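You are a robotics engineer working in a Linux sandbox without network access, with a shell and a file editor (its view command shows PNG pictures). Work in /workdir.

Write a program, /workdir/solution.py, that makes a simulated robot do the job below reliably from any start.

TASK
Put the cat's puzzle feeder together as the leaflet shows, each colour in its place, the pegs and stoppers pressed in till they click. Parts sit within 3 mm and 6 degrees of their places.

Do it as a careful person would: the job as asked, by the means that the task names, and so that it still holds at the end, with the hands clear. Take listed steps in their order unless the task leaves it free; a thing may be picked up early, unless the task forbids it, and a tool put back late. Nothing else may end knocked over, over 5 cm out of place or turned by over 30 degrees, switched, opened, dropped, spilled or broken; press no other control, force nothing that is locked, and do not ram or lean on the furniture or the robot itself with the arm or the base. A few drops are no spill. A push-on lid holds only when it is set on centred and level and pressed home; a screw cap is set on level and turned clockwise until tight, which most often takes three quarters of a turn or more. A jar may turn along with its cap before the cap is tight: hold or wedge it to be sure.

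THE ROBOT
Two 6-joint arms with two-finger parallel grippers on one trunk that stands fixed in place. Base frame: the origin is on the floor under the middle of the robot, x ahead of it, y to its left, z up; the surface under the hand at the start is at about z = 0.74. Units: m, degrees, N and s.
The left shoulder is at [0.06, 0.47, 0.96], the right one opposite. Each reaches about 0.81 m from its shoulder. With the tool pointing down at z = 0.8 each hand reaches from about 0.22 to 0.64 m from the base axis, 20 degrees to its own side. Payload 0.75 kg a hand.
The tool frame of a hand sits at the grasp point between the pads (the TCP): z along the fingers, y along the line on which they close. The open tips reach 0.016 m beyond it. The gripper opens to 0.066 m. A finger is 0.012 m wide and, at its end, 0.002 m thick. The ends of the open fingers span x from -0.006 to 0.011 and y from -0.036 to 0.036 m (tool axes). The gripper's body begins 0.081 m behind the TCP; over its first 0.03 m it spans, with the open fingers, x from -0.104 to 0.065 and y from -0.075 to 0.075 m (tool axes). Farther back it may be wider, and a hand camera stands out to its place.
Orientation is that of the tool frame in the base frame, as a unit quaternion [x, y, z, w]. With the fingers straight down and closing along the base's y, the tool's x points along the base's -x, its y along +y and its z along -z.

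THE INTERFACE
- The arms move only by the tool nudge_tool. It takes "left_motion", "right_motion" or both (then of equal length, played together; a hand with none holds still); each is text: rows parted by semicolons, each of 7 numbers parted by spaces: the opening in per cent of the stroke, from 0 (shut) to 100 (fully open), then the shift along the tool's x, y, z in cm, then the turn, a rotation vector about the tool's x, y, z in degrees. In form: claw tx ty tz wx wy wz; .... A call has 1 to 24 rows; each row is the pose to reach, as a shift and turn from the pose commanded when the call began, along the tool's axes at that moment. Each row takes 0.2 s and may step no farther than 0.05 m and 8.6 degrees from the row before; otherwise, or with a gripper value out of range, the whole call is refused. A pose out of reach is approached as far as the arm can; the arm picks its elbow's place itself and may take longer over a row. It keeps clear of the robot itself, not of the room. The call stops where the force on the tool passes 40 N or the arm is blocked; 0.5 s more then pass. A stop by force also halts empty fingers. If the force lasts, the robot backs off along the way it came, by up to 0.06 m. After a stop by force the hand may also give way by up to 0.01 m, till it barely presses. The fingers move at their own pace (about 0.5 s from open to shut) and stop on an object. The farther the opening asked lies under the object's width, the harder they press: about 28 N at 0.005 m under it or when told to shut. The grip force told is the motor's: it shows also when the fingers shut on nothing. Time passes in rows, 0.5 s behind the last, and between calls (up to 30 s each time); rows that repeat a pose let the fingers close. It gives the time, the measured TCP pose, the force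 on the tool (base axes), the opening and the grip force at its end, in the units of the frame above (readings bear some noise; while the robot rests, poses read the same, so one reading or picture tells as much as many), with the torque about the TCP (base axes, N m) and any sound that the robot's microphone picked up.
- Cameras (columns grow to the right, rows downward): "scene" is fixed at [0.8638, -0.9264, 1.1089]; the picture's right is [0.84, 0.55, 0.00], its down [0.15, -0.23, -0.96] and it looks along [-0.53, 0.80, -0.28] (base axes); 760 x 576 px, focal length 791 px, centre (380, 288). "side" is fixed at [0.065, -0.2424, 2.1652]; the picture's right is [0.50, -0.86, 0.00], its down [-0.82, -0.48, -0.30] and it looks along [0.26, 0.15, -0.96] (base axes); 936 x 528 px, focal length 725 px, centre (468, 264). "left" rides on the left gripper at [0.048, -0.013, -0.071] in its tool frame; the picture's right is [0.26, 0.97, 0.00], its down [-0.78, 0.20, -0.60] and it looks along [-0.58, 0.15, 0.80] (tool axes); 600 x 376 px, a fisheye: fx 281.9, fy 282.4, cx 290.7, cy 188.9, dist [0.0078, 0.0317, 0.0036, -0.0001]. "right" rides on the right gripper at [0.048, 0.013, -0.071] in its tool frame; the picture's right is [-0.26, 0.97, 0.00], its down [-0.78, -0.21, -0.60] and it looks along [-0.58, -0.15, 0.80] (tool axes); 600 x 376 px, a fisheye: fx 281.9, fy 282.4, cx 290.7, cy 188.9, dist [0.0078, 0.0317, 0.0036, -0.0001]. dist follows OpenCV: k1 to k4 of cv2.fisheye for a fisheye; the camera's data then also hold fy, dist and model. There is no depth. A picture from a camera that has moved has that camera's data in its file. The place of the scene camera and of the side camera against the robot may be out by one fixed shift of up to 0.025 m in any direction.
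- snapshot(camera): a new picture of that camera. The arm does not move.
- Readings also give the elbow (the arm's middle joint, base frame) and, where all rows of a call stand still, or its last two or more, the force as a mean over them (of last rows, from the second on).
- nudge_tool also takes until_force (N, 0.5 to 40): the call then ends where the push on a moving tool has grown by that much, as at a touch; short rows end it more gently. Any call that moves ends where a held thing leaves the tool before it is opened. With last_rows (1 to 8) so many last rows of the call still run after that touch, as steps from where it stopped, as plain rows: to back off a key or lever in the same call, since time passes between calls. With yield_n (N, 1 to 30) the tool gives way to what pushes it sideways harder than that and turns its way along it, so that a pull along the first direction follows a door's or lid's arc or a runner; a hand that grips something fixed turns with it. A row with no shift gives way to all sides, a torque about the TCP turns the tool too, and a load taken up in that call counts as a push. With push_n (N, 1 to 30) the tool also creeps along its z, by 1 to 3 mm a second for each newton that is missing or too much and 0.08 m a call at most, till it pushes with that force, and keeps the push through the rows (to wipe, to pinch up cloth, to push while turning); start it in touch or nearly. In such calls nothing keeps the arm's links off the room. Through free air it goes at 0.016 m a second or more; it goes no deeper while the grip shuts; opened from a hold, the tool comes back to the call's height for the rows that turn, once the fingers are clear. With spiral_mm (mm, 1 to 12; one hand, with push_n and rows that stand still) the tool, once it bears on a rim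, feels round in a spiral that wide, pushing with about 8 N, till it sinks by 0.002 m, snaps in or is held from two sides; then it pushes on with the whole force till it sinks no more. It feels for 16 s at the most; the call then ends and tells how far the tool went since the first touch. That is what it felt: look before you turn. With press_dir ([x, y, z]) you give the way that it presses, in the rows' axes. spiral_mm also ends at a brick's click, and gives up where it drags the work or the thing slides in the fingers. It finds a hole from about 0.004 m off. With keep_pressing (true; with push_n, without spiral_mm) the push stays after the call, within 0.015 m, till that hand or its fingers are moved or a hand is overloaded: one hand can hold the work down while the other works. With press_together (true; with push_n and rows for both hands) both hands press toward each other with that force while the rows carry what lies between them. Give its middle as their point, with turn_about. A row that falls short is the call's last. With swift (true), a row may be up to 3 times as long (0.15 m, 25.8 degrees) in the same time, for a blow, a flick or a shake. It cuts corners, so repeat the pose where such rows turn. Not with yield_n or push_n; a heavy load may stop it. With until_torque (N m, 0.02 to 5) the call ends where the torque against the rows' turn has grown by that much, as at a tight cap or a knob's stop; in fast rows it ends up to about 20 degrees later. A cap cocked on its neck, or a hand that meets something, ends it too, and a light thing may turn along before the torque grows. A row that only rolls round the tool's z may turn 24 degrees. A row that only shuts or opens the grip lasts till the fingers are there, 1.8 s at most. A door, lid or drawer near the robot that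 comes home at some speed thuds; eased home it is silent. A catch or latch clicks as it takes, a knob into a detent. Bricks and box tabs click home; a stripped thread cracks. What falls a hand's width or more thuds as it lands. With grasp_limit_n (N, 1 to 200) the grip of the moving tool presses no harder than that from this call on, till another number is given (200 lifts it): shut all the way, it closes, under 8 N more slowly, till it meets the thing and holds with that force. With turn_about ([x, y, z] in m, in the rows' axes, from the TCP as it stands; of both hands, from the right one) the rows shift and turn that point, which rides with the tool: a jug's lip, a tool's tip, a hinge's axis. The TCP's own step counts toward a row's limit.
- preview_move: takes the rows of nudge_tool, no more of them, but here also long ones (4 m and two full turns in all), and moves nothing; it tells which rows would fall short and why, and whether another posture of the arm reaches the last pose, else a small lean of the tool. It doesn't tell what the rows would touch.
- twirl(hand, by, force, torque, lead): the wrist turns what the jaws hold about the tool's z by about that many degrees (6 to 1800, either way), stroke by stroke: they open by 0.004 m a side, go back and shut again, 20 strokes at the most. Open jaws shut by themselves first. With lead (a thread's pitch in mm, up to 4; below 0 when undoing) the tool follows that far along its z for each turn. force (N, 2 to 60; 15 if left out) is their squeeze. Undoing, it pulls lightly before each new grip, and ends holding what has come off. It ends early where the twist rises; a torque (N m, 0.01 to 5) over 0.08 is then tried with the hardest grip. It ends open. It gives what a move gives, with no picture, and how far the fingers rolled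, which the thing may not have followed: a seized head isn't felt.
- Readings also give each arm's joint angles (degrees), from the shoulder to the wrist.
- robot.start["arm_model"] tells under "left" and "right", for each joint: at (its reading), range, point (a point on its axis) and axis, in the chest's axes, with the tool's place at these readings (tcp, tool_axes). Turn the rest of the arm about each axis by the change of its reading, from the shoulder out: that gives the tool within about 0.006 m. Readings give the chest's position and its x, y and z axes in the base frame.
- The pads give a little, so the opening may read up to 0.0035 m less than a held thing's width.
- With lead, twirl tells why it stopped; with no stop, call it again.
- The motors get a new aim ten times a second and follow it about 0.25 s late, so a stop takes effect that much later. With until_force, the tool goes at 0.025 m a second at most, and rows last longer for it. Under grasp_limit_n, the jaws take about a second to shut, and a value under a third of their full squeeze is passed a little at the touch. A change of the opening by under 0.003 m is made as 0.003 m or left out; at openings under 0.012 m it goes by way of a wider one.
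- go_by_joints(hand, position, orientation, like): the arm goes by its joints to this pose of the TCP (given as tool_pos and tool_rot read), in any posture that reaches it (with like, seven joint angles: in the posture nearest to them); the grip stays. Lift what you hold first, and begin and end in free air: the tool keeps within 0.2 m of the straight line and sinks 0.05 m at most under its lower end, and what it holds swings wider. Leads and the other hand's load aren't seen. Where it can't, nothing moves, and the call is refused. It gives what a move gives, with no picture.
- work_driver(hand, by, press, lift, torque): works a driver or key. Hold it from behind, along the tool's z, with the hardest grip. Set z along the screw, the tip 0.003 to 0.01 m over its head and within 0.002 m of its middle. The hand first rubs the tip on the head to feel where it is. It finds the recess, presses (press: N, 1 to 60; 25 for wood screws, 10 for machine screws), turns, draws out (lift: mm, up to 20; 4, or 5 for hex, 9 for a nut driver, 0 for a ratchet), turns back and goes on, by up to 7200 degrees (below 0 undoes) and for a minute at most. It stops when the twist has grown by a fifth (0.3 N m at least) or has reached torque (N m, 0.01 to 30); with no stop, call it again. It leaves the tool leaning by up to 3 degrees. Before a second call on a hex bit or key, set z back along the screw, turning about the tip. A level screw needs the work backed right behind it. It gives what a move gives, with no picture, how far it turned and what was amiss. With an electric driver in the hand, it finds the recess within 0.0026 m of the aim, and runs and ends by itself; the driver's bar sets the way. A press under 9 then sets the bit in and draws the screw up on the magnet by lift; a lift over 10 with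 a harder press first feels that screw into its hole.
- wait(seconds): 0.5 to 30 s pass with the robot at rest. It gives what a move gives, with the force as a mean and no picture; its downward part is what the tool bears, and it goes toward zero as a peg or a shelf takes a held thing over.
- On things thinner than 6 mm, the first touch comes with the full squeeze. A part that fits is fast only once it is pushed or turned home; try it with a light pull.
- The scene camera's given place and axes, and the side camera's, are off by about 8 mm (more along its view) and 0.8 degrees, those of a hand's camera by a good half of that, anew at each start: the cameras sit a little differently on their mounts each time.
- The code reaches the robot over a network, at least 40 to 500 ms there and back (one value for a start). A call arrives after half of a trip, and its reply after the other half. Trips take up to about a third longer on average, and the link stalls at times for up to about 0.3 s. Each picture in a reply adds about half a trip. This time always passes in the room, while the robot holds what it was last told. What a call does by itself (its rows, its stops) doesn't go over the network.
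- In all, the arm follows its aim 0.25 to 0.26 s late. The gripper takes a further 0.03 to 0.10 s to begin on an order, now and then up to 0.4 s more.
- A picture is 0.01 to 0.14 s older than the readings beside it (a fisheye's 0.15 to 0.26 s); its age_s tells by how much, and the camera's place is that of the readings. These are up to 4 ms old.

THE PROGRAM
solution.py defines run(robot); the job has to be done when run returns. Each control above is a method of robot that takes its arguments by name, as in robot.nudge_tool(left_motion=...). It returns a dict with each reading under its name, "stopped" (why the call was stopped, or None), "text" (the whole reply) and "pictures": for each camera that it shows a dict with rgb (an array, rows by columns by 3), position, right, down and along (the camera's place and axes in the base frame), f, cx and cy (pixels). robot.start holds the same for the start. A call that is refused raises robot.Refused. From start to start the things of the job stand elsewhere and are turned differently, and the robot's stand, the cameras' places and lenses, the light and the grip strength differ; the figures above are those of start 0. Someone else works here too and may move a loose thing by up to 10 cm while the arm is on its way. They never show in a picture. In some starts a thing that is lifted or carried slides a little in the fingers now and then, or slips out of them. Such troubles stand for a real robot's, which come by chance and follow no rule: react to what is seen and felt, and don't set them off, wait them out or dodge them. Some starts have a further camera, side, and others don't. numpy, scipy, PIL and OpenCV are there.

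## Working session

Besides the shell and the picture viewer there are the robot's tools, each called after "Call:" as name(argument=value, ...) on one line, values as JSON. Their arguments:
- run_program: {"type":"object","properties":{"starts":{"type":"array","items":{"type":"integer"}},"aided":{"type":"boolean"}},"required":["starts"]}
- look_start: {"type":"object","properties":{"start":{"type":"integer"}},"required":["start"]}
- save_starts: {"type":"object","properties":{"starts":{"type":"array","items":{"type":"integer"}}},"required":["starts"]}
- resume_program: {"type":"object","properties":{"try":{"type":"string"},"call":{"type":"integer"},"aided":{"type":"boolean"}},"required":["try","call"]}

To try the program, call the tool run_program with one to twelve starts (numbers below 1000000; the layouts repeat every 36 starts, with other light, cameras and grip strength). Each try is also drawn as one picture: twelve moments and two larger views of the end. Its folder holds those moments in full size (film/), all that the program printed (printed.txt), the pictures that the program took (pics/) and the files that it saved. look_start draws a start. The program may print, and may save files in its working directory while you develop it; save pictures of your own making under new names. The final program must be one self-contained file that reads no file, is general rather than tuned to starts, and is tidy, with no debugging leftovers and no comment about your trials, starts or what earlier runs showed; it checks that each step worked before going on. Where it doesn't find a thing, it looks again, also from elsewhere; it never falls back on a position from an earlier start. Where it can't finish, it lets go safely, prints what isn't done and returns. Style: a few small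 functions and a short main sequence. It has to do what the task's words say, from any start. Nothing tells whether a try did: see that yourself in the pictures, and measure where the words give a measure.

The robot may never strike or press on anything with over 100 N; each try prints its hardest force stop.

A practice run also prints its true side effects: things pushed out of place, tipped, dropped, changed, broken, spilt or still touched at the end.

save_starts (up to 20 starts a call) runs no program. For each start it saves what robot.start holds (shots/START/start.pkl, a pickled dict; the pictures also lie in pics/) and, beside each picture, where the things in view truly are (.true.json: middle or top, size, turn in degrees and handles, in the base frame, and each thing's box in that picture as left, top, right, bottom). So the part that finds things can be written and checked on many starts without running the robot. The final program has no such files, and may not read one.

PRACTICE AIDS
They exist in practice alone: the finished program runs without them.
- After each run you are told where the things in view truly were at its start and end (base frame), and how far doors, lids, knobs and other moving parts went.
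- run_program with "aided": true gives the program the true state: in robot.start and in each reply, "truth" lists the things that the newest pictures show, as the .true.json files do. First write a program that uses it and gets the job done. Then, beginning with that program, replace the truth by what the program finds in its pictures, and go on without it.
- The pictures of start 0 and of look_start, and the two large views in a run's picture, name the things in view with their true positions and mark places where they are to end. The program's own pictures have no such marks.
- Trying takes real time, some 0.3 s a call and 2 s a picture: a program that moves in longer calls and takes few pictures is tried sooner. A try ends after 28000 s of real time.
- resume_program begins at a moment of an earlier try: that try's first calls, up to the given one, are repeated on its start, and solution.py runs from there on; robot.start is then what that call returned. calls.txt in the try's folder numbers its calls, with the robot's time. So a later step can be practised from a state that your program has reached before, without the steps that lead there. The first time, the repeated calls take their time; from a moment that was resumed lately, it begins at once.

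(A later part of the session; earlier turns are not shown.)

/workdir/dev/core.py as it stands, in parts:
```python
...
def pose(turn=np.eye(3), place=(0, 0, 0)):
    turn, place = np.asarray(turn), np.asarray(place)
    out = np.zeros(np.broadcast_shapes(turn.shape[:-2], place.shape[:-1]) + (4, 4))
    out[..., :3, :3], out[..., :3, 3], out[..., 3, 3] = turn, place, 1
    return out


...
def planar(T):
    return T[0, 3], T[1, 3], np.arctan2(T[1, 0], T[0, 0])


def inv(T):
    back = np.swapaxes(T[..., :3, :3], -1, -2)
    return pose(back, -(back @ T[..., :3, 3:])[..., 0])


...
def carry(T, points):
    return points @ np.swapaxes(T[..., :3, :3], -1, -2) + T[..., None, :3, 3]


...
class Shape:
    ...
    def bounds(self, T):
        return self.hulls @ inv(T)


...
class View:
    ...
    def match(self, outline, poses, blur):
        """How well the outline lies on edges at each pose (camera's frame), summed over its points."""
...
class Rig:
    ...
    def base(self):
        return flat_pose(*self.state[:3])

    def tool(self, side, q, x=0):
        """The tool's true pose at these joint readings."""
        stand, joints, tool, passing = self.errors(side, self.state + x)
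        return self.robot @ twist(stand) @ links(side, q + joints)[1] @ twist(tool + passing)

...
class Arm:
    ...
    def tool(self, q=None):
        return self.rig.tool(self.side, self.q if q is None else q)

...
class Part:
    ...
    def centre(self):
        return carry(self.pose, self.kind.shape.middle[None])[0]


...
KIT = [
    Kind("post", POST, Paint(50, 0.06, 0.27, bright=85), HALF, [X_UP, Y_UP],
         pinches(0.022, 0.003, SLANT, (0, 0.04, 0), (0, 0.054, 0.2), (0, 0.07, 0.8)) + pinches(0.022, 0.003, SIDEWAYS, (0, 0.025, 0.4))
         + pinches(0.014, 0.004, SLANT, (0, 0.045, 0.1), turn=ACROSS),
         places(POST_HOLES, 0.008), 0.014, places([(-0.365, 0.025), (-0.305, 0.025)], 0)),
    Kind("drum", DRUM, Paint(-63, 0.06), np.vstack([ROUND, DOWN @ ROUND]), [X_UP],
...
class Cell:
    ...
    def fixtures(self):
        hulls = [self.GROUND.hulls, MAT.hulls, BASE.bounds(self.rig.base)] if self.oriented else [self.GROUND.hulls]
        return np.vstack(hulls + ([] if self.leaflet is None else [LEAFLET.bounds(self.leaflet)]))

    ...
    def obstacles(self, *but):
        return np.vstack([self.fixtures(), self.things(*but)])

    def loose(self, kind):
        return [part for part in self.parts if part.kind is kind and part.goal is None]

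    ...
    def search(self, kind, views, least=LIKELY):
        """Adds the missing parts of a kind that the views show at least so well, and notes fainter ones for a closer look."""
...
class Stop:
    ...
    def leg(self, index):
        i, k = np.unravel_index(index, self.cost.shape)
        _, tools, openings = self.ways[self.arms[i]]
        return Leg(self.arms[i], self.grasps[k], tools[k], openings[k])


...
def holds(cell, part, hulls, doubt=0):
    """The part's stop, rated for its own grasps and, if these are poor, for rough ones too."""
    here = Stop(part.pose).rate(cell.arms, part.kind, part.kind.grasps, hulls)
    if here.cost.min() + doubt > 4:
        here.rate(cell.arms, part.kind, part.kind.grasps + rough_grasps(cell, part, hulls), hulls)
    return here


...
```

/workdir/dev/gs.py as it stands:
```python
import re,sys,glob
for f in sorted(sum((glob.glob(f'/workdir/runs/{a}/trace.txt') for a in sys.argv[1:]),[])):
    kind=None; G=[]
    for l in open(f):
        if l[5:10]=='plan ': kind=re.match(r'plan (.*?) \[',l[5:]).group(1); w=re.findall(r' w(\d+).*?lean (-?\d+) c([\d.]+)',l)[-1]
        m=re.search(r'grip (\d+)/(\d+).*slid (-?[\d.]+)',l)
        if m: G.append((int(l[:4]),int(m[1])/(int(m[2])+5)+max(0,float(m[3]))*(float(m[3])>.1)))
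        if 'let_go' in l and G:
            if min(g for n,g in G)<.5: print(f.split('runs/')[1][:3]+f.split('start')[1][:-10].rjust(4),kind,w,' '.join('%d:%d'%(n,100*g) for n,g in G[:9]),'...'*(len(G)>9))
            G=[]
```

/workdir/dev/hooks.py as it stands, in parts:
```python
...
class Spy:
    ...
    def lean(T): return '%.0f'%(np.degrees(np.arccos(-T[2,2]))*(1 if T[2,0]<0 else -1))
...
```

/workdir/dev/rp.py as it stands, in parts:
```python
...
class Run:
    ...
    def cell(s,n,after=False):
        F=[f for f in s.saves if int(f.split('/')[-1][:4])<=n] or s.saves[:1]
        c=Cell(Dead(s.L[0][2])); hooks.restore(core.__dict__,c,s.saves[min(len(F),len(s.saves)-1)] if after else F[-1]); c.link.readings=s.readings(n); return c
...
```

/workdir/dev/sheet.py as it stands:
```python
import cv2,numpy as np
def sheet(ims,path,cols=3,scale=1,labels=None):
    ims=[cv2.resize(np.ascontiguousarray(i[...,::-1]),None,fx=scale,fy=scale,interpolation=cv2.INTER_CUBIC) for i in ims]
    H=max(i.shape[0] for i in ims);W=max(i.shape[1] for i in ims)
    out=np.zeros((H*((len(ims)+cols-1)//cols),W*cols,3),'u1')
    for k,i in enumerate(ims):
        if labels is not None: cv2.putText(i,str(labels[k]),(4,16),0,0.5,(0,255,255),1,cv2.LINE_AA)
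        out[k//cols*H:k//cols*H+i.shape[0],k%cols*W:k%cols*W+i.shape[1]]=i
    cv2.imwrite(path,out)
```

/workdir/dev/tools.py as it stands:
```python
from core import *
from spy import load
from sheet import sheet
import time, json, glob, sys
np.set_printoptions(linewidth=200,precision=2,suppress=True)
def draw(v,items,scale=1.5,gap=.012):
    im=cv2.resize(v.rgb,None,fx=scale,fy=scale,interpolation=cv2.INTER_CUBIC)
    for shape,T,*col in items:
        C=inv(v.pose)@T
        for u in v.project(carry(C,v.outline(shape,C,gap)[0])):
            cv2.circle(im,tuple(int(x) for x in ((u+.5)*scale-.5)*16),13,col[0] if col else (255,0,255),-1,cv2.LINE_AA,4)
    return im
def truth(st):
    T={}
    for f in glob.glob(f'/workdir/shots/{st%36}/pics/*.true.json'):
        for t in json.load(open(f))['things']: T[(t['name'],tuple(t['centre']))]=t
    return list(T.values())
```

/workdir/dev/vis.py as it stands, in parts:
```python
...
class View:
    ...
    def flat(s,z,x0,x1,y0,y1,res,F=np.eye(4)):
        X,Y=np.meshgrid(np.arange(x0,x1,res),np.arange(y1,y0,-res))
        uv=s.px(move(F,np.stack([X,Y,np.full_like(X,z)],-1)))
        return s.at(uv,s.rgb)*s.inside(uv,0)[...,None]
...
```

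```bash
cd /workdir/dev; grep -H -E "TROUBLE|HOOK|ROUTE|seek|push_home|STRAY" ../runs/019_start{292,294,295,297,298,299,300,301,305}/trace.txt | sed 's/.*start//; s/.trace.txt//' | cut -c1-130; grep -vE "^ +[0-9]+ +at " ../runs/019_start302/trace.txt | cut -c1-170 | head -120
```

```text
292: 210 TROUBLE the stopper lies otherwise
292: 217 TROUBLE the stopper lies otherwise
292: 506 TROUBLE the short peg isn't where it was
294: 135    ROUTE gap 3.4 at 0/36 ends 3.4 9.5
294: 257   push_home
297: 138    ROUTE gap 2.6 at 0/36 ends 2.6 10.7
297: 163    ROUTE gap 3.7 at 0/36 ends 3.7 10.7
298: 272 TROUBLE the tall peg lies otherwise
299: 295    look [63. 25.] [101. 107.] STRAY base moved [0. 0. 0.]
299: 295 TROUBLE the base or the mat has moved
299: 326    ROUTE gap -5.5 at 35/36 ends 20.3 -5.5
299: 411    ROUTE gap 3.3 at 35/36 ends 50.7 3.3
301: 153    ROUTE gap 3.9 at 0/36 ends 3.9 9.5
301: 662 TROUBLE the yellow cover isn't where it was
305: 105 TROUBLE stopped in row 5 (left hand): the held thing left the tool; the commanded pose is now the measured one
  35 survey 14 po72 po68 fe82 fe78 fe78 dr78 re76 ye81 bl83 ta87 ta85 ta74 sh88 sh88 sh86 we78 we73 we62 st58 missing ['stopper'] hints 2
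  39 survey 16 po72 po68 fe82 fe78 fe78 dr78 re76 ye81 bl83 ta87 ta85 ta74 sh88 sh88 sh86 we78 we73 we62 st58 missing ['stopper'] hints 0
  61 survey 26 po72 po68 fe82 fe78 fe78 dr78 re76 ye81 bl83 ta87 ta85 ta74 sh88 sh88 sh86 we78 we73 we62 st58 missing ['stopper'] hints 0
  65    look [0 0] [0 0]  base moved [0. 0. 0.]
  86 survey 38 po72 po68 fe82 fe78 fe78 dr78 re76 ye81 bl83 ta87 ta85 ta74 sh88 sh88 sh86 we78 we73 we62 st58 st59 missing [] hints 0
  90   recheck 0.78 [1.7 3.2]
  95   recheck 0.62 [2.  9.5]
 100   recheck 0.60 [1.9 4.8]
 100 plan stopper [-88.1 169.9  -3.4] up [0.  0.8 0.5] left* w24 o28 lean -41 c3.4 doubt 0.0 (True,)
 101    ROUTE gap 3.1 at 11/12 ends 206.3 3.1
 103   recheck 0.58 [1.7 3.4]
 108   let_go w0.0
 110 TROUBLE the fingers missed the stopper
 110   recover
 115 survey 2 po72 po68 fe82 fe78 fe78 dr78 re76 ye81 bl83 ta87 ta85 ta74 sh88 sh88 sh86 we78 we73 we68 st68 st58 missing [] hints 0
 119   recheck 0.53 [1. 2.]
 119 ===== post [-135.   60.    8.]
 119 plan post [-364.4   25.    42. ] up [0. 0. 1.] left w22 o38 lean -20 c0.0 doubt 0.0 (False,)
 122   recheck 0.68 [1.5 1.2]
 127   closed w21.1 miss [ 0.4  0.2  0.7 -0.1  0.1  0.1]
 129   grip 47/143 w21.1 [ 0.9 -0.   0.5 -0.3 -0.7 -0.2] slid 0.07 reg 89/94
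 129   place GOAL [-134.9   59.7    8. ] cost 0.3 rest 0.0 lean -21 q [ 39.  52.  57.  19.  58. 121.]
 131   grip 44/147 w20.9 [-0.6  0.  -0.3  0.3  0.8  0. ] slid -0.00 reg 317/330
 134   grip 44/143 w20.9 [ 0.4  0.   0.1 -0.  -0.5 -0. ] slid 0.03 reg 316/320
 141   grip 40/143 w20.9 [ 0. -0.  0. -0.  0.  0.] slid -0.02 reg 310/320
 148   grip 46/143 w20.9 [0. 0. 0. 0. 0. 0.] slid 0.17 reg 305/312
 155   grip 49/144 w20.9 [-0.   0.  -0.   0.2  0.   0.1] slid 0.13 reg 305/311
 159    seek
 160    TEXT the left tool went since the first touch: [0.0021, -0.0005, -0.0005]
 165   grip 42/143 w20.9 [ 0.1 -0.1  0.  -0.2 -0.1 -0.1] slid 0.18 reg 306/315
 172   grip 63/142 w20.9 [-0.   0.  -0.  -0.   0.2 -0. ] slid 0.10 reg 309/315
 176    seek
 177    TEXT the left tool went since the first touch: [0.0015, 0.0021, -0.0005]
 182   grip 31/145 w21.0 [-0.4 -0.  -0.2 -0.1  0.4  0. ] slid 0.32 reg 314/322
 189   grip 36/148 w20.9 [ 0.   0.   0.   0.   0.1 -0. ] slid 0.29 reg 311/324
 193    seek
 194    TEXT the left tool went since the first touch: [0.0014, -0.0001, -0.0007]
 202 TROUBLE the post won't go in
 202   recover
 204    look [131. 178.] [139. 181.]  base moved [-1.4 -2.   0.9]
 204   grip 28/137 w20.9 [-3.3  0.   8.5 -0.2 -3.1  0.1] slid 0.50 reg 309/320
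 204   place rack [-365.   25.    0.] cost 0.2 rest 2.4 lean -23 q [ 16.  28. 105.  32.  45.  84.]
 206   grip 81/118 w20.9 [ 0.4  0.   0.4 -0.1  0.2 -0. ] slid -0.04 reg 106/108
 209   grip 83/117 w20.9 [-0.1 -0.  -0.1 -0.  -0.5  0. ] slid -0.05 reg 96/100
 217   let_go w20.9
 220   recheck 0.58 [0.4 0.9]
 220 plan post [-365.2   25.3   42.5] up [-0. -0.  1.] left w22 o38 lean -20 c0.0 doubt 0.4 (False,)
 222   recheck 0.71 [1.7 1.3]
 227   closed w21.1 miss [ 0.6  0.6  0.8 -0.2 -0.1  0.1]
 229   grip 120/154 w21.0 [0.5 0.3 0.3 1.2 0.1 0.6] slid 0.01 reg 91/96
 229   place GOAL [-138.5   53.3    8. ] cost 0.2 rest 0.0 lean -20 q [ 39.  52.  58.  18.  59. 124.]
 231   grip 117/153 w21.0 [-0.1 -0.1 -0.2 -0.   0.  -0.1] slid 0.04 reg 313/324
 234   grip 120/152 w21.0 [ 0.   0.   0.  -0.1  0.1 -0. ] slid -0.08 reg 322/330
 242   let_go w21.0
 245   recheck 0.74 [0.9 0.3]
 245 DONE post 126
 245 ===== post [-15.  60.   8.]
 245 plan post [-304.7   24.8   42.7] up [-0. -0.  1.] left w22 o38 lean 40 c0.8 doubt 0.0 (False,)
 248   recheck 0.46 [1.4 1.3]
 252   recheck 0.66 [2.1 0.4]
 260   closed w21.1 miss [ 0.1  1.4 -0.3 -0.3  0.3  0.3]
 262   grip 137/199 w21.1 [-0.8 -0.  -0.8  0.8 -1.7 -0.8] slid 0.14 reg 145/200
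 262   place GOAL [-18.8  56.7   8. ] cost 2.4 rest 0.0 lean 38 q [ 45.  66.  30.  29.  57. -53.]
 264   grip 164/200 w20.9 [ 1.4  0.1  0.7 -1.4  0.2  0.9] slid 0.11 reg 295/303
 267   grip 180/202 w20.9 [ 0.2  0.   0.  -0.2  0.4 -0.1] slid 0.01 reg 303/324
 274   grip 185/199 w20.9 [ 0.2 -0.   0.  -0.3  0.4  0.2] slid -0.01 reg 296/321
 282   let_go w20.9
 285   recheck 0.73 [0.4 0.7]
 285 DONE post 40
 285 ===== drum [-75.  60.  72.]
 285 plan drum [-316.8  130.4   21.4] up [ 1.  -0.  -0.1] left w38 o54 lean 23 c0.0 doubt 0.0 (False,)
 287   recheck 0.72 [2.8 7.3]
 292   closed w36.4 miss [-1.1  0.5  1.  -0.1  0.1 -0.4]
 294   grip 126/200 w36.4 [ 0.1 -0.3  1.  -0.6  0.  -0.6] slid 0.07 reg 65/74
 294   place GOAL [-78.5  54.9  72. ] cost 1.1 rest 0.0 lean 30 q [ 42.  58.  43.  25.  60. -55.]
 297    look [ 49. 142.] [ 54. 152.]  base moved [-1.7  2.4  0.6]
 297   grip 117/203 w36.4 [-0.   0.3  1.   0.6 -0.9  0.6] slid 0.25 reg 191/206
 300   grip 170/209 w36.4 [-0.   0.1  0.2  0.1 -0.  -0. ] slid 0.00 reg 185/198
 308   let_go w36.4
 311    look [140. 161.] [163. 165.]  base moved [ 3.1 -1.3 -0.3]
 311   recheck 0.80 [3.5 1. ]
 311 plan drum [-79.1  56.   75.2] up [ 1.  -0.1 -0. ] right w38 o54 lean 31 c0.0 doubt 0.0 (False,)
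 314    look [95. 95.] [136.  99.]  base moved [-1.3  0.  -0. ]
 314   recheck 0.76 [3.6 0.8]
 319   closed w36.5 miss [-0.3 -0.4  1.2  0.1  0.1 -0.1]
 321   grip 117/172 w36.5 [ 0.3 -0.1 -0.1  0.  -0.4  0.2] slid 0.09 reg 113/116
 321   place GOAL [-78.3  55.6  72. ] cost 0.9 rest 0.0 lean 29 q [ 41.  54.  53.  23.  56. -59.]
 321    ROUTE gap 2.6 at 0/36 ends 2.6 10.7
 323   grip 124/171 w36.5 [-0.1  0.   0.1 -0.  -0.1 -0.1] slid 0.02 reg 104/106
 326   grip 118/171 w36.5 [ 0.2 -0.  -0.1 -0.   0.3  0. ] slid 0.03 reg 147/153
 334   let_go w36.5
 337   recheck 0.69 [0.4 0.1]
 337 DONE drum 52
 337 ===== stopper [-135.   60.   93.]
 337 plan stopper [-265.1   17.9    6.8] up [ 1.  0. -0.] left w21 o29 lean 15 c0.0 doubt 0.0 (False,)
 340   recheck 0.53 [1.5 0.7]
 345   closed w20.9 miss [ 1.7  0.1 -2.2  0.2  0.4 -0. ]
 347   grip 50/74 w20.9 [ 0.2 -0.   0.2 -0.1 -0.  -0.1] slid 0.02 reg 126/137
 347   place spot [-501.   -40.    -5.2] cost 0.4 rest 5.5 lean 15 q [ 18.  25. 121. -22.  40. 127.]
 349    look [0 0] [0 0]  base moved [0. 0. 0.]
 349   grip 54/74 w20.9 [-0.1  0.  -0.   0.   0.1  0.1] slid 0.00 reg 0/0
 355   let_go w20.9
 358   recheck 0.54 [2.5 1.6]
 358 plan stopper [-498.6  -38.3   -6.4] up [ 1. -0. -0.] left w21 o37 lean 46 c0.0 doubt 0.0 (False,)
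 361    look [74. 21.] [131.  96.]  base moved [-0.  0. -0.]
 361   recheck 0.77 [2.3 1.6]
 366   closed w20.9 miss [ 0.6  2.2 -0.6 -0.3  0.   0.1]
 368   grip 13/51 w20.9 [ 1.   0.   0.6  0.  -0.2 -0. ] slid 0.12 reg 110/148
 368   place GOAL [-138.4   53.7   93. ] cost 1.9 rest 0.0 lean -45 q [33. 41. 78. 54. 46. 91.]
 371   grip 8/51 w20.9 [-1.4  0.  -0.5  0.   0.4 -0. ] slid 0.43 reg 353/360
 374   grip 33/50 w20.9 [-0.1  0.   0.  -0.   0.1  0. ] slid 0.04 reg 341/345
 386    TEXT heard: snap
 388   let_go w20.9
 390 DONE stopper 53
 390 ===== stopper [-15.  60.  93.]
 390 TROUBLE no way to take the stopper
 390   recover
 390 TROUBLE no way to take the stopper
 390   recover
 390 TROUBLE no way to take the stopper
```

```bash
cd /workdir/dev; ls ../runs/019_start302/v | head -30 | tr '\n' ' '; cat show.py crop.py; python show.py 019_start302 2 f 95 103 119 141
```

```text
0090_check.jpg 0095_check.jpg 0100_check.jpg 0100_plan.pkl 0103_check.jpg 0119_check.jpg 0119_plan.pkl 0122_check.jpg 0129_grip.jpg 0131_grip.jpg 0134_grip.jpg 0141_grip.jpg 0148_grip.jpg 0155_grip.jpg 0165_grip.jpg 0172_grip.jpg 0182_grip.jpg 0189_grip.jpg 0204_grip.jpg 0206_grip.jpg 0209_grip.jpg 0220_check.jpg 0220_plan.pkl 0222_check.jpg 0229_grip.jpg 0231_grip.jpg 0234_grip.jpg 0245_check.jpg 0245_plan.pkl 0248_check.jpg "show.py run cols crop n... : sheet of the hook's pictures (first at or after call n); crop f=full, c=centre"
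import sys,glob,cv2,numpy as np
from sheet import sheet
run,cols,crop=sys.argv[1],int(sys.argv[2]),sys.argv[3]; ims=[]; lab=[]
for a in sys.argv[4:]:
    if ':' in a: run,a=a.split(':')
    F=sorted(glob.glob(glob.glob(f'/workdir/runs/{run}')[0]+'/v/*.jpg')); f=[f for f in F if int(f.split('/')[-1][:4])>=int(a)][0]
    im=cv2.imread(f)[...,::-1]; lab.append(f.split('/')[-1][:-4])
    ims.append(cv2.resize(im,(600,376),interpolation=cv2.INTER_AREA) if crop=='f' else im[90:690,330:830] if crop=='c' else cv2.resize(im[90:690,330:830],None,fx=.6,fy=.6,interpolation=cv2.INTER_AREA))
sheet(ims,'/workdir/pics/a.png',cols,labels=lab)
"crop.py cols RUN:n ... : zoomed crops around the magenta overlay of the hook's pictures"
import sys,glob,cv2,numpy as np
from sheet import sheet
cols=int(sys.argv[1]); ims=[]; lab=[]
for a in sys.argv[2:]:
    if ':' in a: run,a=a.split(':')
    F=sorted(glob.glob(glob.glob(f'/workdir/runs/{run}')[0]+'/v/*.jpg')); f=[f for f in F if int(f.split('/')[-1][:4])>=int(a)][0]
    im=cv2.imread(f)[...,::-1].astype(int); m=(im[...,0]-im[...,1]>90)&(im[...,2]-im[...,1]>90)&(abs(im[...,0]-im[...,2])<25); ys,xs=np.nonzero(m)
    cx,cy=(int(np.median(xs)),int(np.median(ys))) if len(xs) else (600,300); r=max(70,int(np.percentile(np.hypot(xs-cx,ys-cy),90)*1.7)) if len(xs) else 250
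    c=cv2.getRectSubPix((255*(im/255)**.6).astype(np.uint8),(2*r,2*r),(cx,cy)); ims.append(cv2.resize(c,(260,260),interpolation=cv2.INTER_CUBIC)); lab.append(run[-3:]+' '+f.split('/')[-1][:-4])
sheet(ims,'/workdir/pics/a.png',cols,labels=lab)
```

View /workdir/pics/a.png

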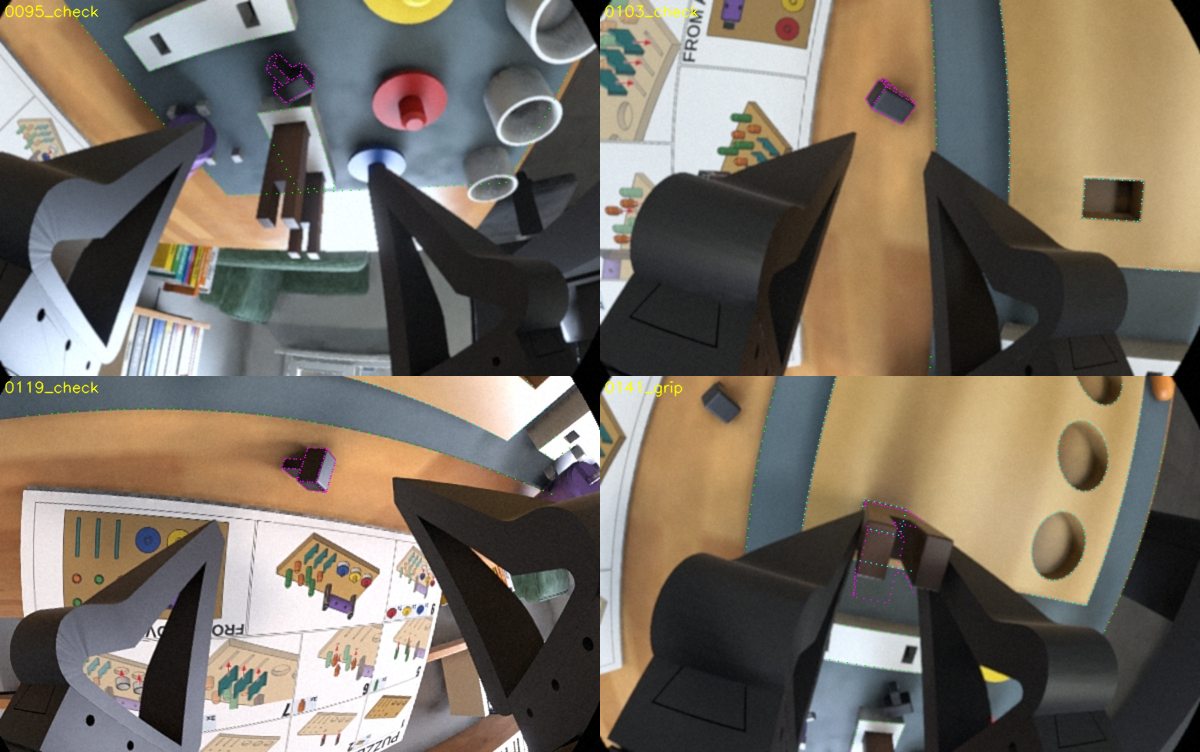

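```bash
cd /workdir/dev; export OMP_NUM_THREADS=1; cat a4.py; cat > c1.py <<'E'
from rp import *
np.set_printoptions(precision=3,suppress=True,linewidth=200)
R=Run('019_start302')
for n in (100,119,390):
    c=R.cell(n); p=[p for p in c.loose(KIT[2]) if p.centre[1]>.1][0]
    print(n,p.centre*1e3,'axes',p.pose[:3,:3].T.ravel(),'robot',carry(inv(c.rig.robot),p.centre[None])[0], 'leaflet',c.leaflet[:3,3],planar(c.leaflet)[2]*57.3)
    hulls=c.obstacles(p); built=[k.shape.bounds(c.rig.base@g) for k in KIT[:2] for g in k.goals]
    for H in (hulls,np.vstack([hulls,*built]),c.fixtures()[:1],c.fixtures()[:-1]):
        h=holds(c,p,H); i=np.argsort(h.cost,axis=None)[:4]
        print('   ',[(h.leg(k).arm.name[0],round(h.cost.flat[k],1),h.leg(k).grasp.rough,round(h.leg(k).grasp.width*1e3),round(h.leg(k).opening*1e3),round(np.degrees(np.arccos(-h.leg(k).tool[2,2])))) for k in i])
E
python c1.py 2>&1 | sed 's/np.float64//g'; grep -E "^ +(10[0-9]|110) " ../runs/019_start302/trace.txt
```

```text
"a4.py RUN:n ... : replans from a saved state"
from rp import *
def lean(T): return '%.0f'%(np.degrees(np.arccos(-T[2,2]))*(1 if T[2,0]<0 else -1))
for a in sys.argv[1:]:
    name,n=a.split(':'); n=int(n); R=Run(name); c=R.cell(n); L=open(R.dir+'/trace.txt').read().split('\n')
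    l=[l for l in L if l[5:10]=='plan ' and int(l[:4])<=n][-1]; at=np.array(re.search(r'\[(.*?)\]',l).group(1).split(),float)/1e3
    G=[l for l in L if '=====' in l and int(l[:4])<=n]; p=min(c.parts,key=lambda p:norm(p.centre-at))
    g=min(p.kind.goals,key=lambda g:norm(g[:3,3]*1e3-np.array(re.search(r'\[(.*?)\]',G[-1]).group(1).split(),float))) if G else p.kind.goals[0]
    print(a,re.sub(' +',' ',l[5:150])); t=time.time()
    try:
        legs,stops=plan(c,p,g,0,'True' in l)
        print('   ->',' > '.join('%s%s w%.0f o%.0f lean %s c%.1f'%(l.arm.name,'*'*l.grasp.rough,l.grasp.width*1e3,l.opening*1e3,lean(l.tool),l.grasp.cost) for l in legs),'%.1fs'%(time.time()-t))
        k=[x is legs[-1].grasp for x in stops[0].grasps].index(True); i=c.arms.index(legs[-1].arm); s=min(stops,key=lambda s:s.cost[i,k]+s.rest)
        print('      then',(s.pose[:3,3]*1e3).round(),'goal' if s.goal is not None else '','cost %.1f rest %.1f'%(s.cost[i,k],s.rest))
    except Trouble as e: print('   ->',e)
100 [-88.122 169.928  -3.426] axes [ 0.74  -0.673  0.014  0.346  0.398  0.85  -0.577 -0.623  0.527] robot [ 0.636 -0.025  0.749] leaflet [-0.115  0.236 -0.007] -10.890902158543124
    [('l', (13.0), True, 24, 28, 41), ('l', (14.4), True, 24, 28, 41), ('l', (14.8), True, 24, 28, 41), ('r', (inf), False, 21, 0, 74)]
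    [('r', (inf), False, 21, 0, 74), ('r', (inf), False, 21, 0, 70), ('r', (inf), False, 21, 0, 66), ('r', (inf), False, 21, 0, 62)]
    [('l', (5.6), True, 16, 32, 56), ('l', (5.6), True, 16, 32, 57), ('l', (5.8), True, 16, 32, 56), ('l', (6.1), True, 15, 31, 59)]
    [('l', (13.0), True, 24, 28, 41), ('l', (14.4), True, 24, 28, 41), ('l', (14.8), True, 24, 28, 41), ('r', (inf), False, 21, 0, 74)]
119 [-83.951 176.724  -4.232] axes [ 0.743 -0.667  0.052  0.311  0.414  0.856 -0.592 -0.62   0.515] robot [ 0.643 -0.029  0.748] leaflet [-0.115  0.236 -0.007] -10.890902158543124
    [('r', (inf), False, 21, 0, 72), ('r', (inf), False, 21, 0, 68), ('r', (inf), False, 21, 0, 65), ('r', (inf), False, 21, 0, 62)]
    [('r', (inf), False, 21, 0, 72), ('r', (inf), False, 21, 0, 68), ('r', (inf), False, 21, 0, 65), ('r', (inf), False, 21, 0, 62)]
    [('r', (9.5), True, 24, 32, 54), ('r', (inf), False, 21, 0, 72), ('r', (inf), False, 21, 0, 65), ('r', (inf), False, 21, 0, 68)]
    [('r', (inf), False, 21, 0, 72), ('r', (inf), False, 21, 0, 68), ('r', (inf), False, 21, 0, 65), ('r', (inf), False, 21, 0, 62)]
390 [-83.951 176.724  -4.232] axes [ 0.743 -0.667  0.052  0.311  0.414  0.856 -0.592 -0.62   0.515] robot [ 0.643 -0.029  0.748] leaflet [-0.115  0.236 -0.007] -10.890902158543124
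    [('r', (inf), False, 21, 0, 72), ('r', (inf), False, 21, 0, 68), ('r', (inf), False, 21, 0, 65), ('r', (inf), False, 21, 0, 62)]
    [('r', (inf), False, 21, 0, 72), ('r', (inf), False, 21, 0, 68), ('r', (inf), False, 21, 0, 65), ('r', (inf), False, 21, 0, 62)]
    [('l', (6.1), True, 16, 32, 57), ('r', (9.5), True, 24, 32, 54), ('r', (9.9), True, 24, 32, 57), ('r', (inf), False, 21, 0, 72)]
    [('r', (inf), False, 21, 0, 72), ('r', (inf), False, 21, 0, 68), ('r', (inf), False, 21, 0, 65), ('r', (inf), False, 21, 0, 62)]
 100   recheck 0.60 [1.9 4.8]
 100 plan stopper [-88.1 169.9  -3.4] up [0.  0.8 0.5] left* w24 o28 lean -41 c3.4 doubt 0.0 (True,)
 101    ROUTE gap 3.1 at 11/12 ends 206.3 3.1
 103   recheck 0.58 [1.7 3.4]
 108   let_go w0.0
 110 TROUBLE the fingers missed the stopper
 110   recover
```

```bash
cd /workdir/dev; cat > c2.py <<'E'
import glob,re,numpy as np
for f in sorted(glob.glob('/workdir/runs/01[689]*/trace.txt')):
    kind=lean=''
    for l in open(f):
        m=re.match(r' *\d+ plan (\D+) \[.*lean (-?\d+)',l)
        if m: kind,lean=m[1],m[2]; st='T'
        m=re.search(r'place .* lean (-?\d+)',l)
        if m: lean=lean.split('>')[0]+'>'+m[1]; st='P'
        if ' at ' in l: st='I'
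        m=re.match(r' *(\d+) +grip (\d+)/(\d+) w[\d.]+ \[(.*)\] slid (\S+)',l)
        if m:
            v=np.array(m[4].split(),float)
            if np.hypot(v[0],v[2])>2.8 and st!='I' : print(f[14:26].replace('start',''),m[1],kind,st,lean,'%.2f+%s'%(int(m[2])/(int(m[3])+5),m[5]),v[[0,2,4]],'dir %.0f'%np.degrees(np.arctan2(v[0],v[2])))
E
python c2.py | cut -c1-110
```

```text
018_257 176 drum P 10>10 0.26+0.62 [0.8 3.4 1.3] dir 13
018_257 1738 well P -8>-11 0.36+0.35 [1.1 4.3 4.3] dir 14
018_287 354 short peg T 43 0.15+0.24 [-2.7 -1.   2.7] dir -110
019_297 138 drum T 20 0.37+0.14 [-1.5  3.7 -0.6] dir -22
019_297 163 drum T 20 0.32+0.28 [-1.   3.9 -1. ] dir -14
```

```bash
cd /workdir/dev; grep -l "check_hold" *.py | tr '\n' ' '; cat a9.py; python gs.py '019*' | cut -c1-200 | head -40
```

```text
a7.py core.py core014.py core016.py core018.py exp1.py hooks.py from rp import *
ims=[];lab=[]
def dots(c,v,shape,T,r=45,s=5):
    C=inv(v.pose)@T; pts,al,plain=v.outline(shape,C,.008,c.hiding()(v)); px=v.project(carry(C,pts)); ac=unit(v.project(carry(C,pts+1e-4*al))-px)[:,::-1]*[1,-1]
    off,w=v.nearest_edges(px,ac,2); hit=(abs(off)<1)&(w>.12); u0=v.project(carry(C,shape.middle[None]))[0].round()
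    im=cv2.resize(cv2.getRectSubPix((255*(v.rgb/255)**.7).astype(np.uint8),(2*r+1,2*r+1),tuple(map(float,u0))),None,fx=s,fy=s,interpolation=cv2.INTER_CUBIC)
    for u,h,p,ww in zip((px-u0+r+.5)*s-.5,hit,plain,w): cv2.circle(im,tuple(int(x) for x in u),2 if p>.5 else 1,(0,255,0) if h else (255,0,0) if ww>.12 else (255,255,0),-1)
    return im
if __name__=='__main__':
  for name,at,kind,ns,n0 in (('018_start276',(-.4342,-.0431,.0122),KIT[9],(86,88),1313),('018_start254',(-.3675,-.0431,.007),KIT[2],(197,199),192),('018_start280',(-.1406,-.0933,.007),KIT[2],(12,14),620)):
    R=Run(name); c=R.cell(n0); c.rig.jolt(.01,.003); at=np.array(at); c.parts=[p for p in c.parts if norm(p.centre-at)>.02 and p.goal is None]
    V=[R.view(c,n) for n in ns]
    for v in V+V: c.rig.register(v,c.things())
    G=c.guesses(kind,at,V,[c.unexplained(v) for v in V],c.terrain()); P=sorted([c.weigh(kind,T,V) for T in G],key=lambda p:-p.score); print([round(p.score,2) for p in P],P[0].pose[2,:3],P[0].centre*1e3)
    for v in V: ims.append(cv2.resize(dots(c,v,kind.shape,P[0].pose,60 if kind is KIT[9] else 35),(600,600))); print('  single',round(c.weigh(kind,P[0].pose,[v]).score,2))
  sheet(ims,'/workdir/pics/a.png',3)
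019 292 stopper ('14', '30', '0.0') 232:19 235:33 238:55 
019 295 stopper ('21', '46', '0.0') 178:30 181:62 184:57 
019 297 stopper ('21', '52', '0.0') 209:47 212:43 215:54 
019 297 tall peg ('18', '44', '0.0') 323:41 326:58 329:63 
019 297 short peg ('18', '46', '0.0') 402:39 404:71 407:75 
019 298 stopper ('24', '-31', '3.4') 226:23 228:12 
019 298 stopper ('21', '42', '0.0') 247:46 250:70 253:68 
019 298 short peg ('18', '-26', '0.0') 454:43 457:50 460:48 467:50 
019 299 stopper ('21', '32', '0.0') 223:61 225:48 228:55 
019 299 tall peg ('20', '-38', '3.1') 335:13 338:7 
019 302 post ('22', '-20', '0.0') 129:31 131:28 134:29 141:27 148:48 155:45 165:46 172:42 182:52 ...
019 302 stopper ('21', '46', '0.0') 368:35 371:57 374:60 
019 305 stopper ('21', '0', '0.0') 144:49 146:75 
019 305 tall peg ('18', '45', '0.0') 361:61 364:34 367:48 
019 305 short peg ('18', '45', '0.0') 464:25 467:74 470:65 
019 305 short peg ('18', '3', '0.3') 493:48 496:58 
019 305 short peg ('18', '45', '0.0') 515:33 518:64 521:65 
019 305 fence ('6', '-5', '0.0') 571:69 574:39 577:44 
019 305 fence ('6', '-5', '0.0') 602:72 605:59 608:49 
```

```bash
cd /workdir/dev; cat a7.py; cat gs.py; python crop.py 5 019_start302:129 131 134 204 368 019_start305:144 361 364 464 574 019_start298:226 228 019_start299:335 338 019_start292:232
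```

```text
"replays check_hold over carries: a7.py RUN:planN ..."
from rp import *
import os
import sys,time
ims=[];lab=[]
def crop(v,shape,Ts):
    im=cv2.resize((255*(v.rgb/255)**.6).astype(np.uint8),None,fx=2,fy=2,interpolation=cv2.INTER_CUBIC)
    for T,col in zip(Ts,((255,0,255),(0,255,0))):
        C=inv(v.pose)@T
        for u in (v.project(carry(C,v.outline(shape,C,.012)[0]))+.5)*2-.5: cv2.circle(im,tuple(int(x) for x in u),1,col,-1)
    return cv2.getRectSubPix(im,(300,400),tuple(map(float,(v.project(carry(C,shape.middle[None]))[0]+.5)*2)))
def carries(R):
    L=open(R.dir+'/trace.txt').read().split('\n'); cur=None
    for l in L:
        if l[5:10]=='plan ': cur=dict(n=int(l[:4]),at=np.array(re.search(r'\[(.*?)\]',l).group(1).split(),float)/1e3,checks=[],grips=[],closed=None,two='>' in l)
        elif cur is None: pass
        elif 'recheck' in l and not cur['closed']: cur['checks'].append(int(l[:4]))
        elif ' closed ' in l and not cur['closed']: cur['closed']=int(l[:4])
        elif '  grip ' in l: cur['grips'].append((int(l[:4]),re.search(r'grip (\d+/\d+)',l)[1],l.split('slid ')[1][:5]))
        elif 'let_go' in l or 'passed' in l:
            if cur['grips']: yield cur
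            cur=None
def replay(R,k,verbose):
    c=R.cell(k['n']); p=min(c.parts,key=lambda p:norm(p.centre-k['at'])); n=max(s for s in R.snaps if s<k['closed']); v=R.view(c,n); c.rig.register(v,c.things()); arm=v.arm
    b=recheck(c,p,[v])
    if b.score>.5: p.pose=b.pose
    c.link.readings=R.readings(k['closed']); g=inv(arm.tool())@p.pose
    ys=carry(g,p.kind.shape.corners)[:,1]; g=shift(-(ys.max()+ys.min())/2*Y*(abs(ys.max()+ys.min())<.012))@g
    arm.grip=arm.first_grip=g; arm.held=p
    for n,old,slid in k['grips'][:8]:
        v=R.view(c,n); c.rig.register(v,c.things()); c.watch=lambda a:v; g0=arm.first_grip; t=time.time(); check_hold(c,arm); D=core.DEBUG
        d=untwist(shift(-TIP)@arm.grip@inv(g0)@shift(TIP))*np.repeat([1e3,57.3],3); moved=arm.first_grip is not g0
        if verbose or moved and (abs(d[4])>4 or norm(d[:3])>3.5):
            print(R.dir[-3:],n,p.kind.name,'old',old,slid,'near %.2f best %.2f'%(D['near'],D['share']),'MOVED'*moved,d.round(1),'%.1fs'%(time.time()-t),flush=True)
            if moved or verbose>1: ims.append(crop(v,p.kind.shape,[D['tool']@g0,D['tool']@arm.grip])); lab.append('%s %d'%(R.dir[-3:],n))
for a in sys.argv[2:]:
    name,_,ns=a.partition(':'); R=Run(name)
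    for k in carries(R):
        if not ns or any(k['n']<=int(x)<=k['grips'][-1][0] for x in ns.split(',')): replay(R,k,int(sys.argv[1]))
if ims: sheet(ims,'/workdir/pics/a%s.png'%os.environ.get('O',''),6,labels=lab)
import re,sys,glob
for f in sorted(sum((glob.glob(f'/workdir/runs/{a}/trace.txt') for a in sys.argv[1:]),[])):
    kind=None; G=[]
    for l in open(f):
        if l[5:10]=='plan ': kind=re.match(r'plan (.*?) \[',l[5:]).group(1); w=re.findall(r' w(\d+).*?lean (-?\d+) c([\d.]+)',l)[-1]
        m=re.search(r'grip (\d+)/(\d+).*slid (-?[\d.]+)',l)
        if m: G.append((int(l[:4]),int(m[1])/(int(m[2])+5)+max(0,float(m[3]))*(float(m[3])>.1)))
        if 'let_go' in l and G:
            if min(g for n,g in G)<.5: print(f.split('runs/')[1][:3]+f.split('start')[1][:-10].rjust(4),kind,w,' '.join('%d:%d'%(n,100*g) for n,g in G[:9]),'...'*(len(G)>9))
            G=[]
```

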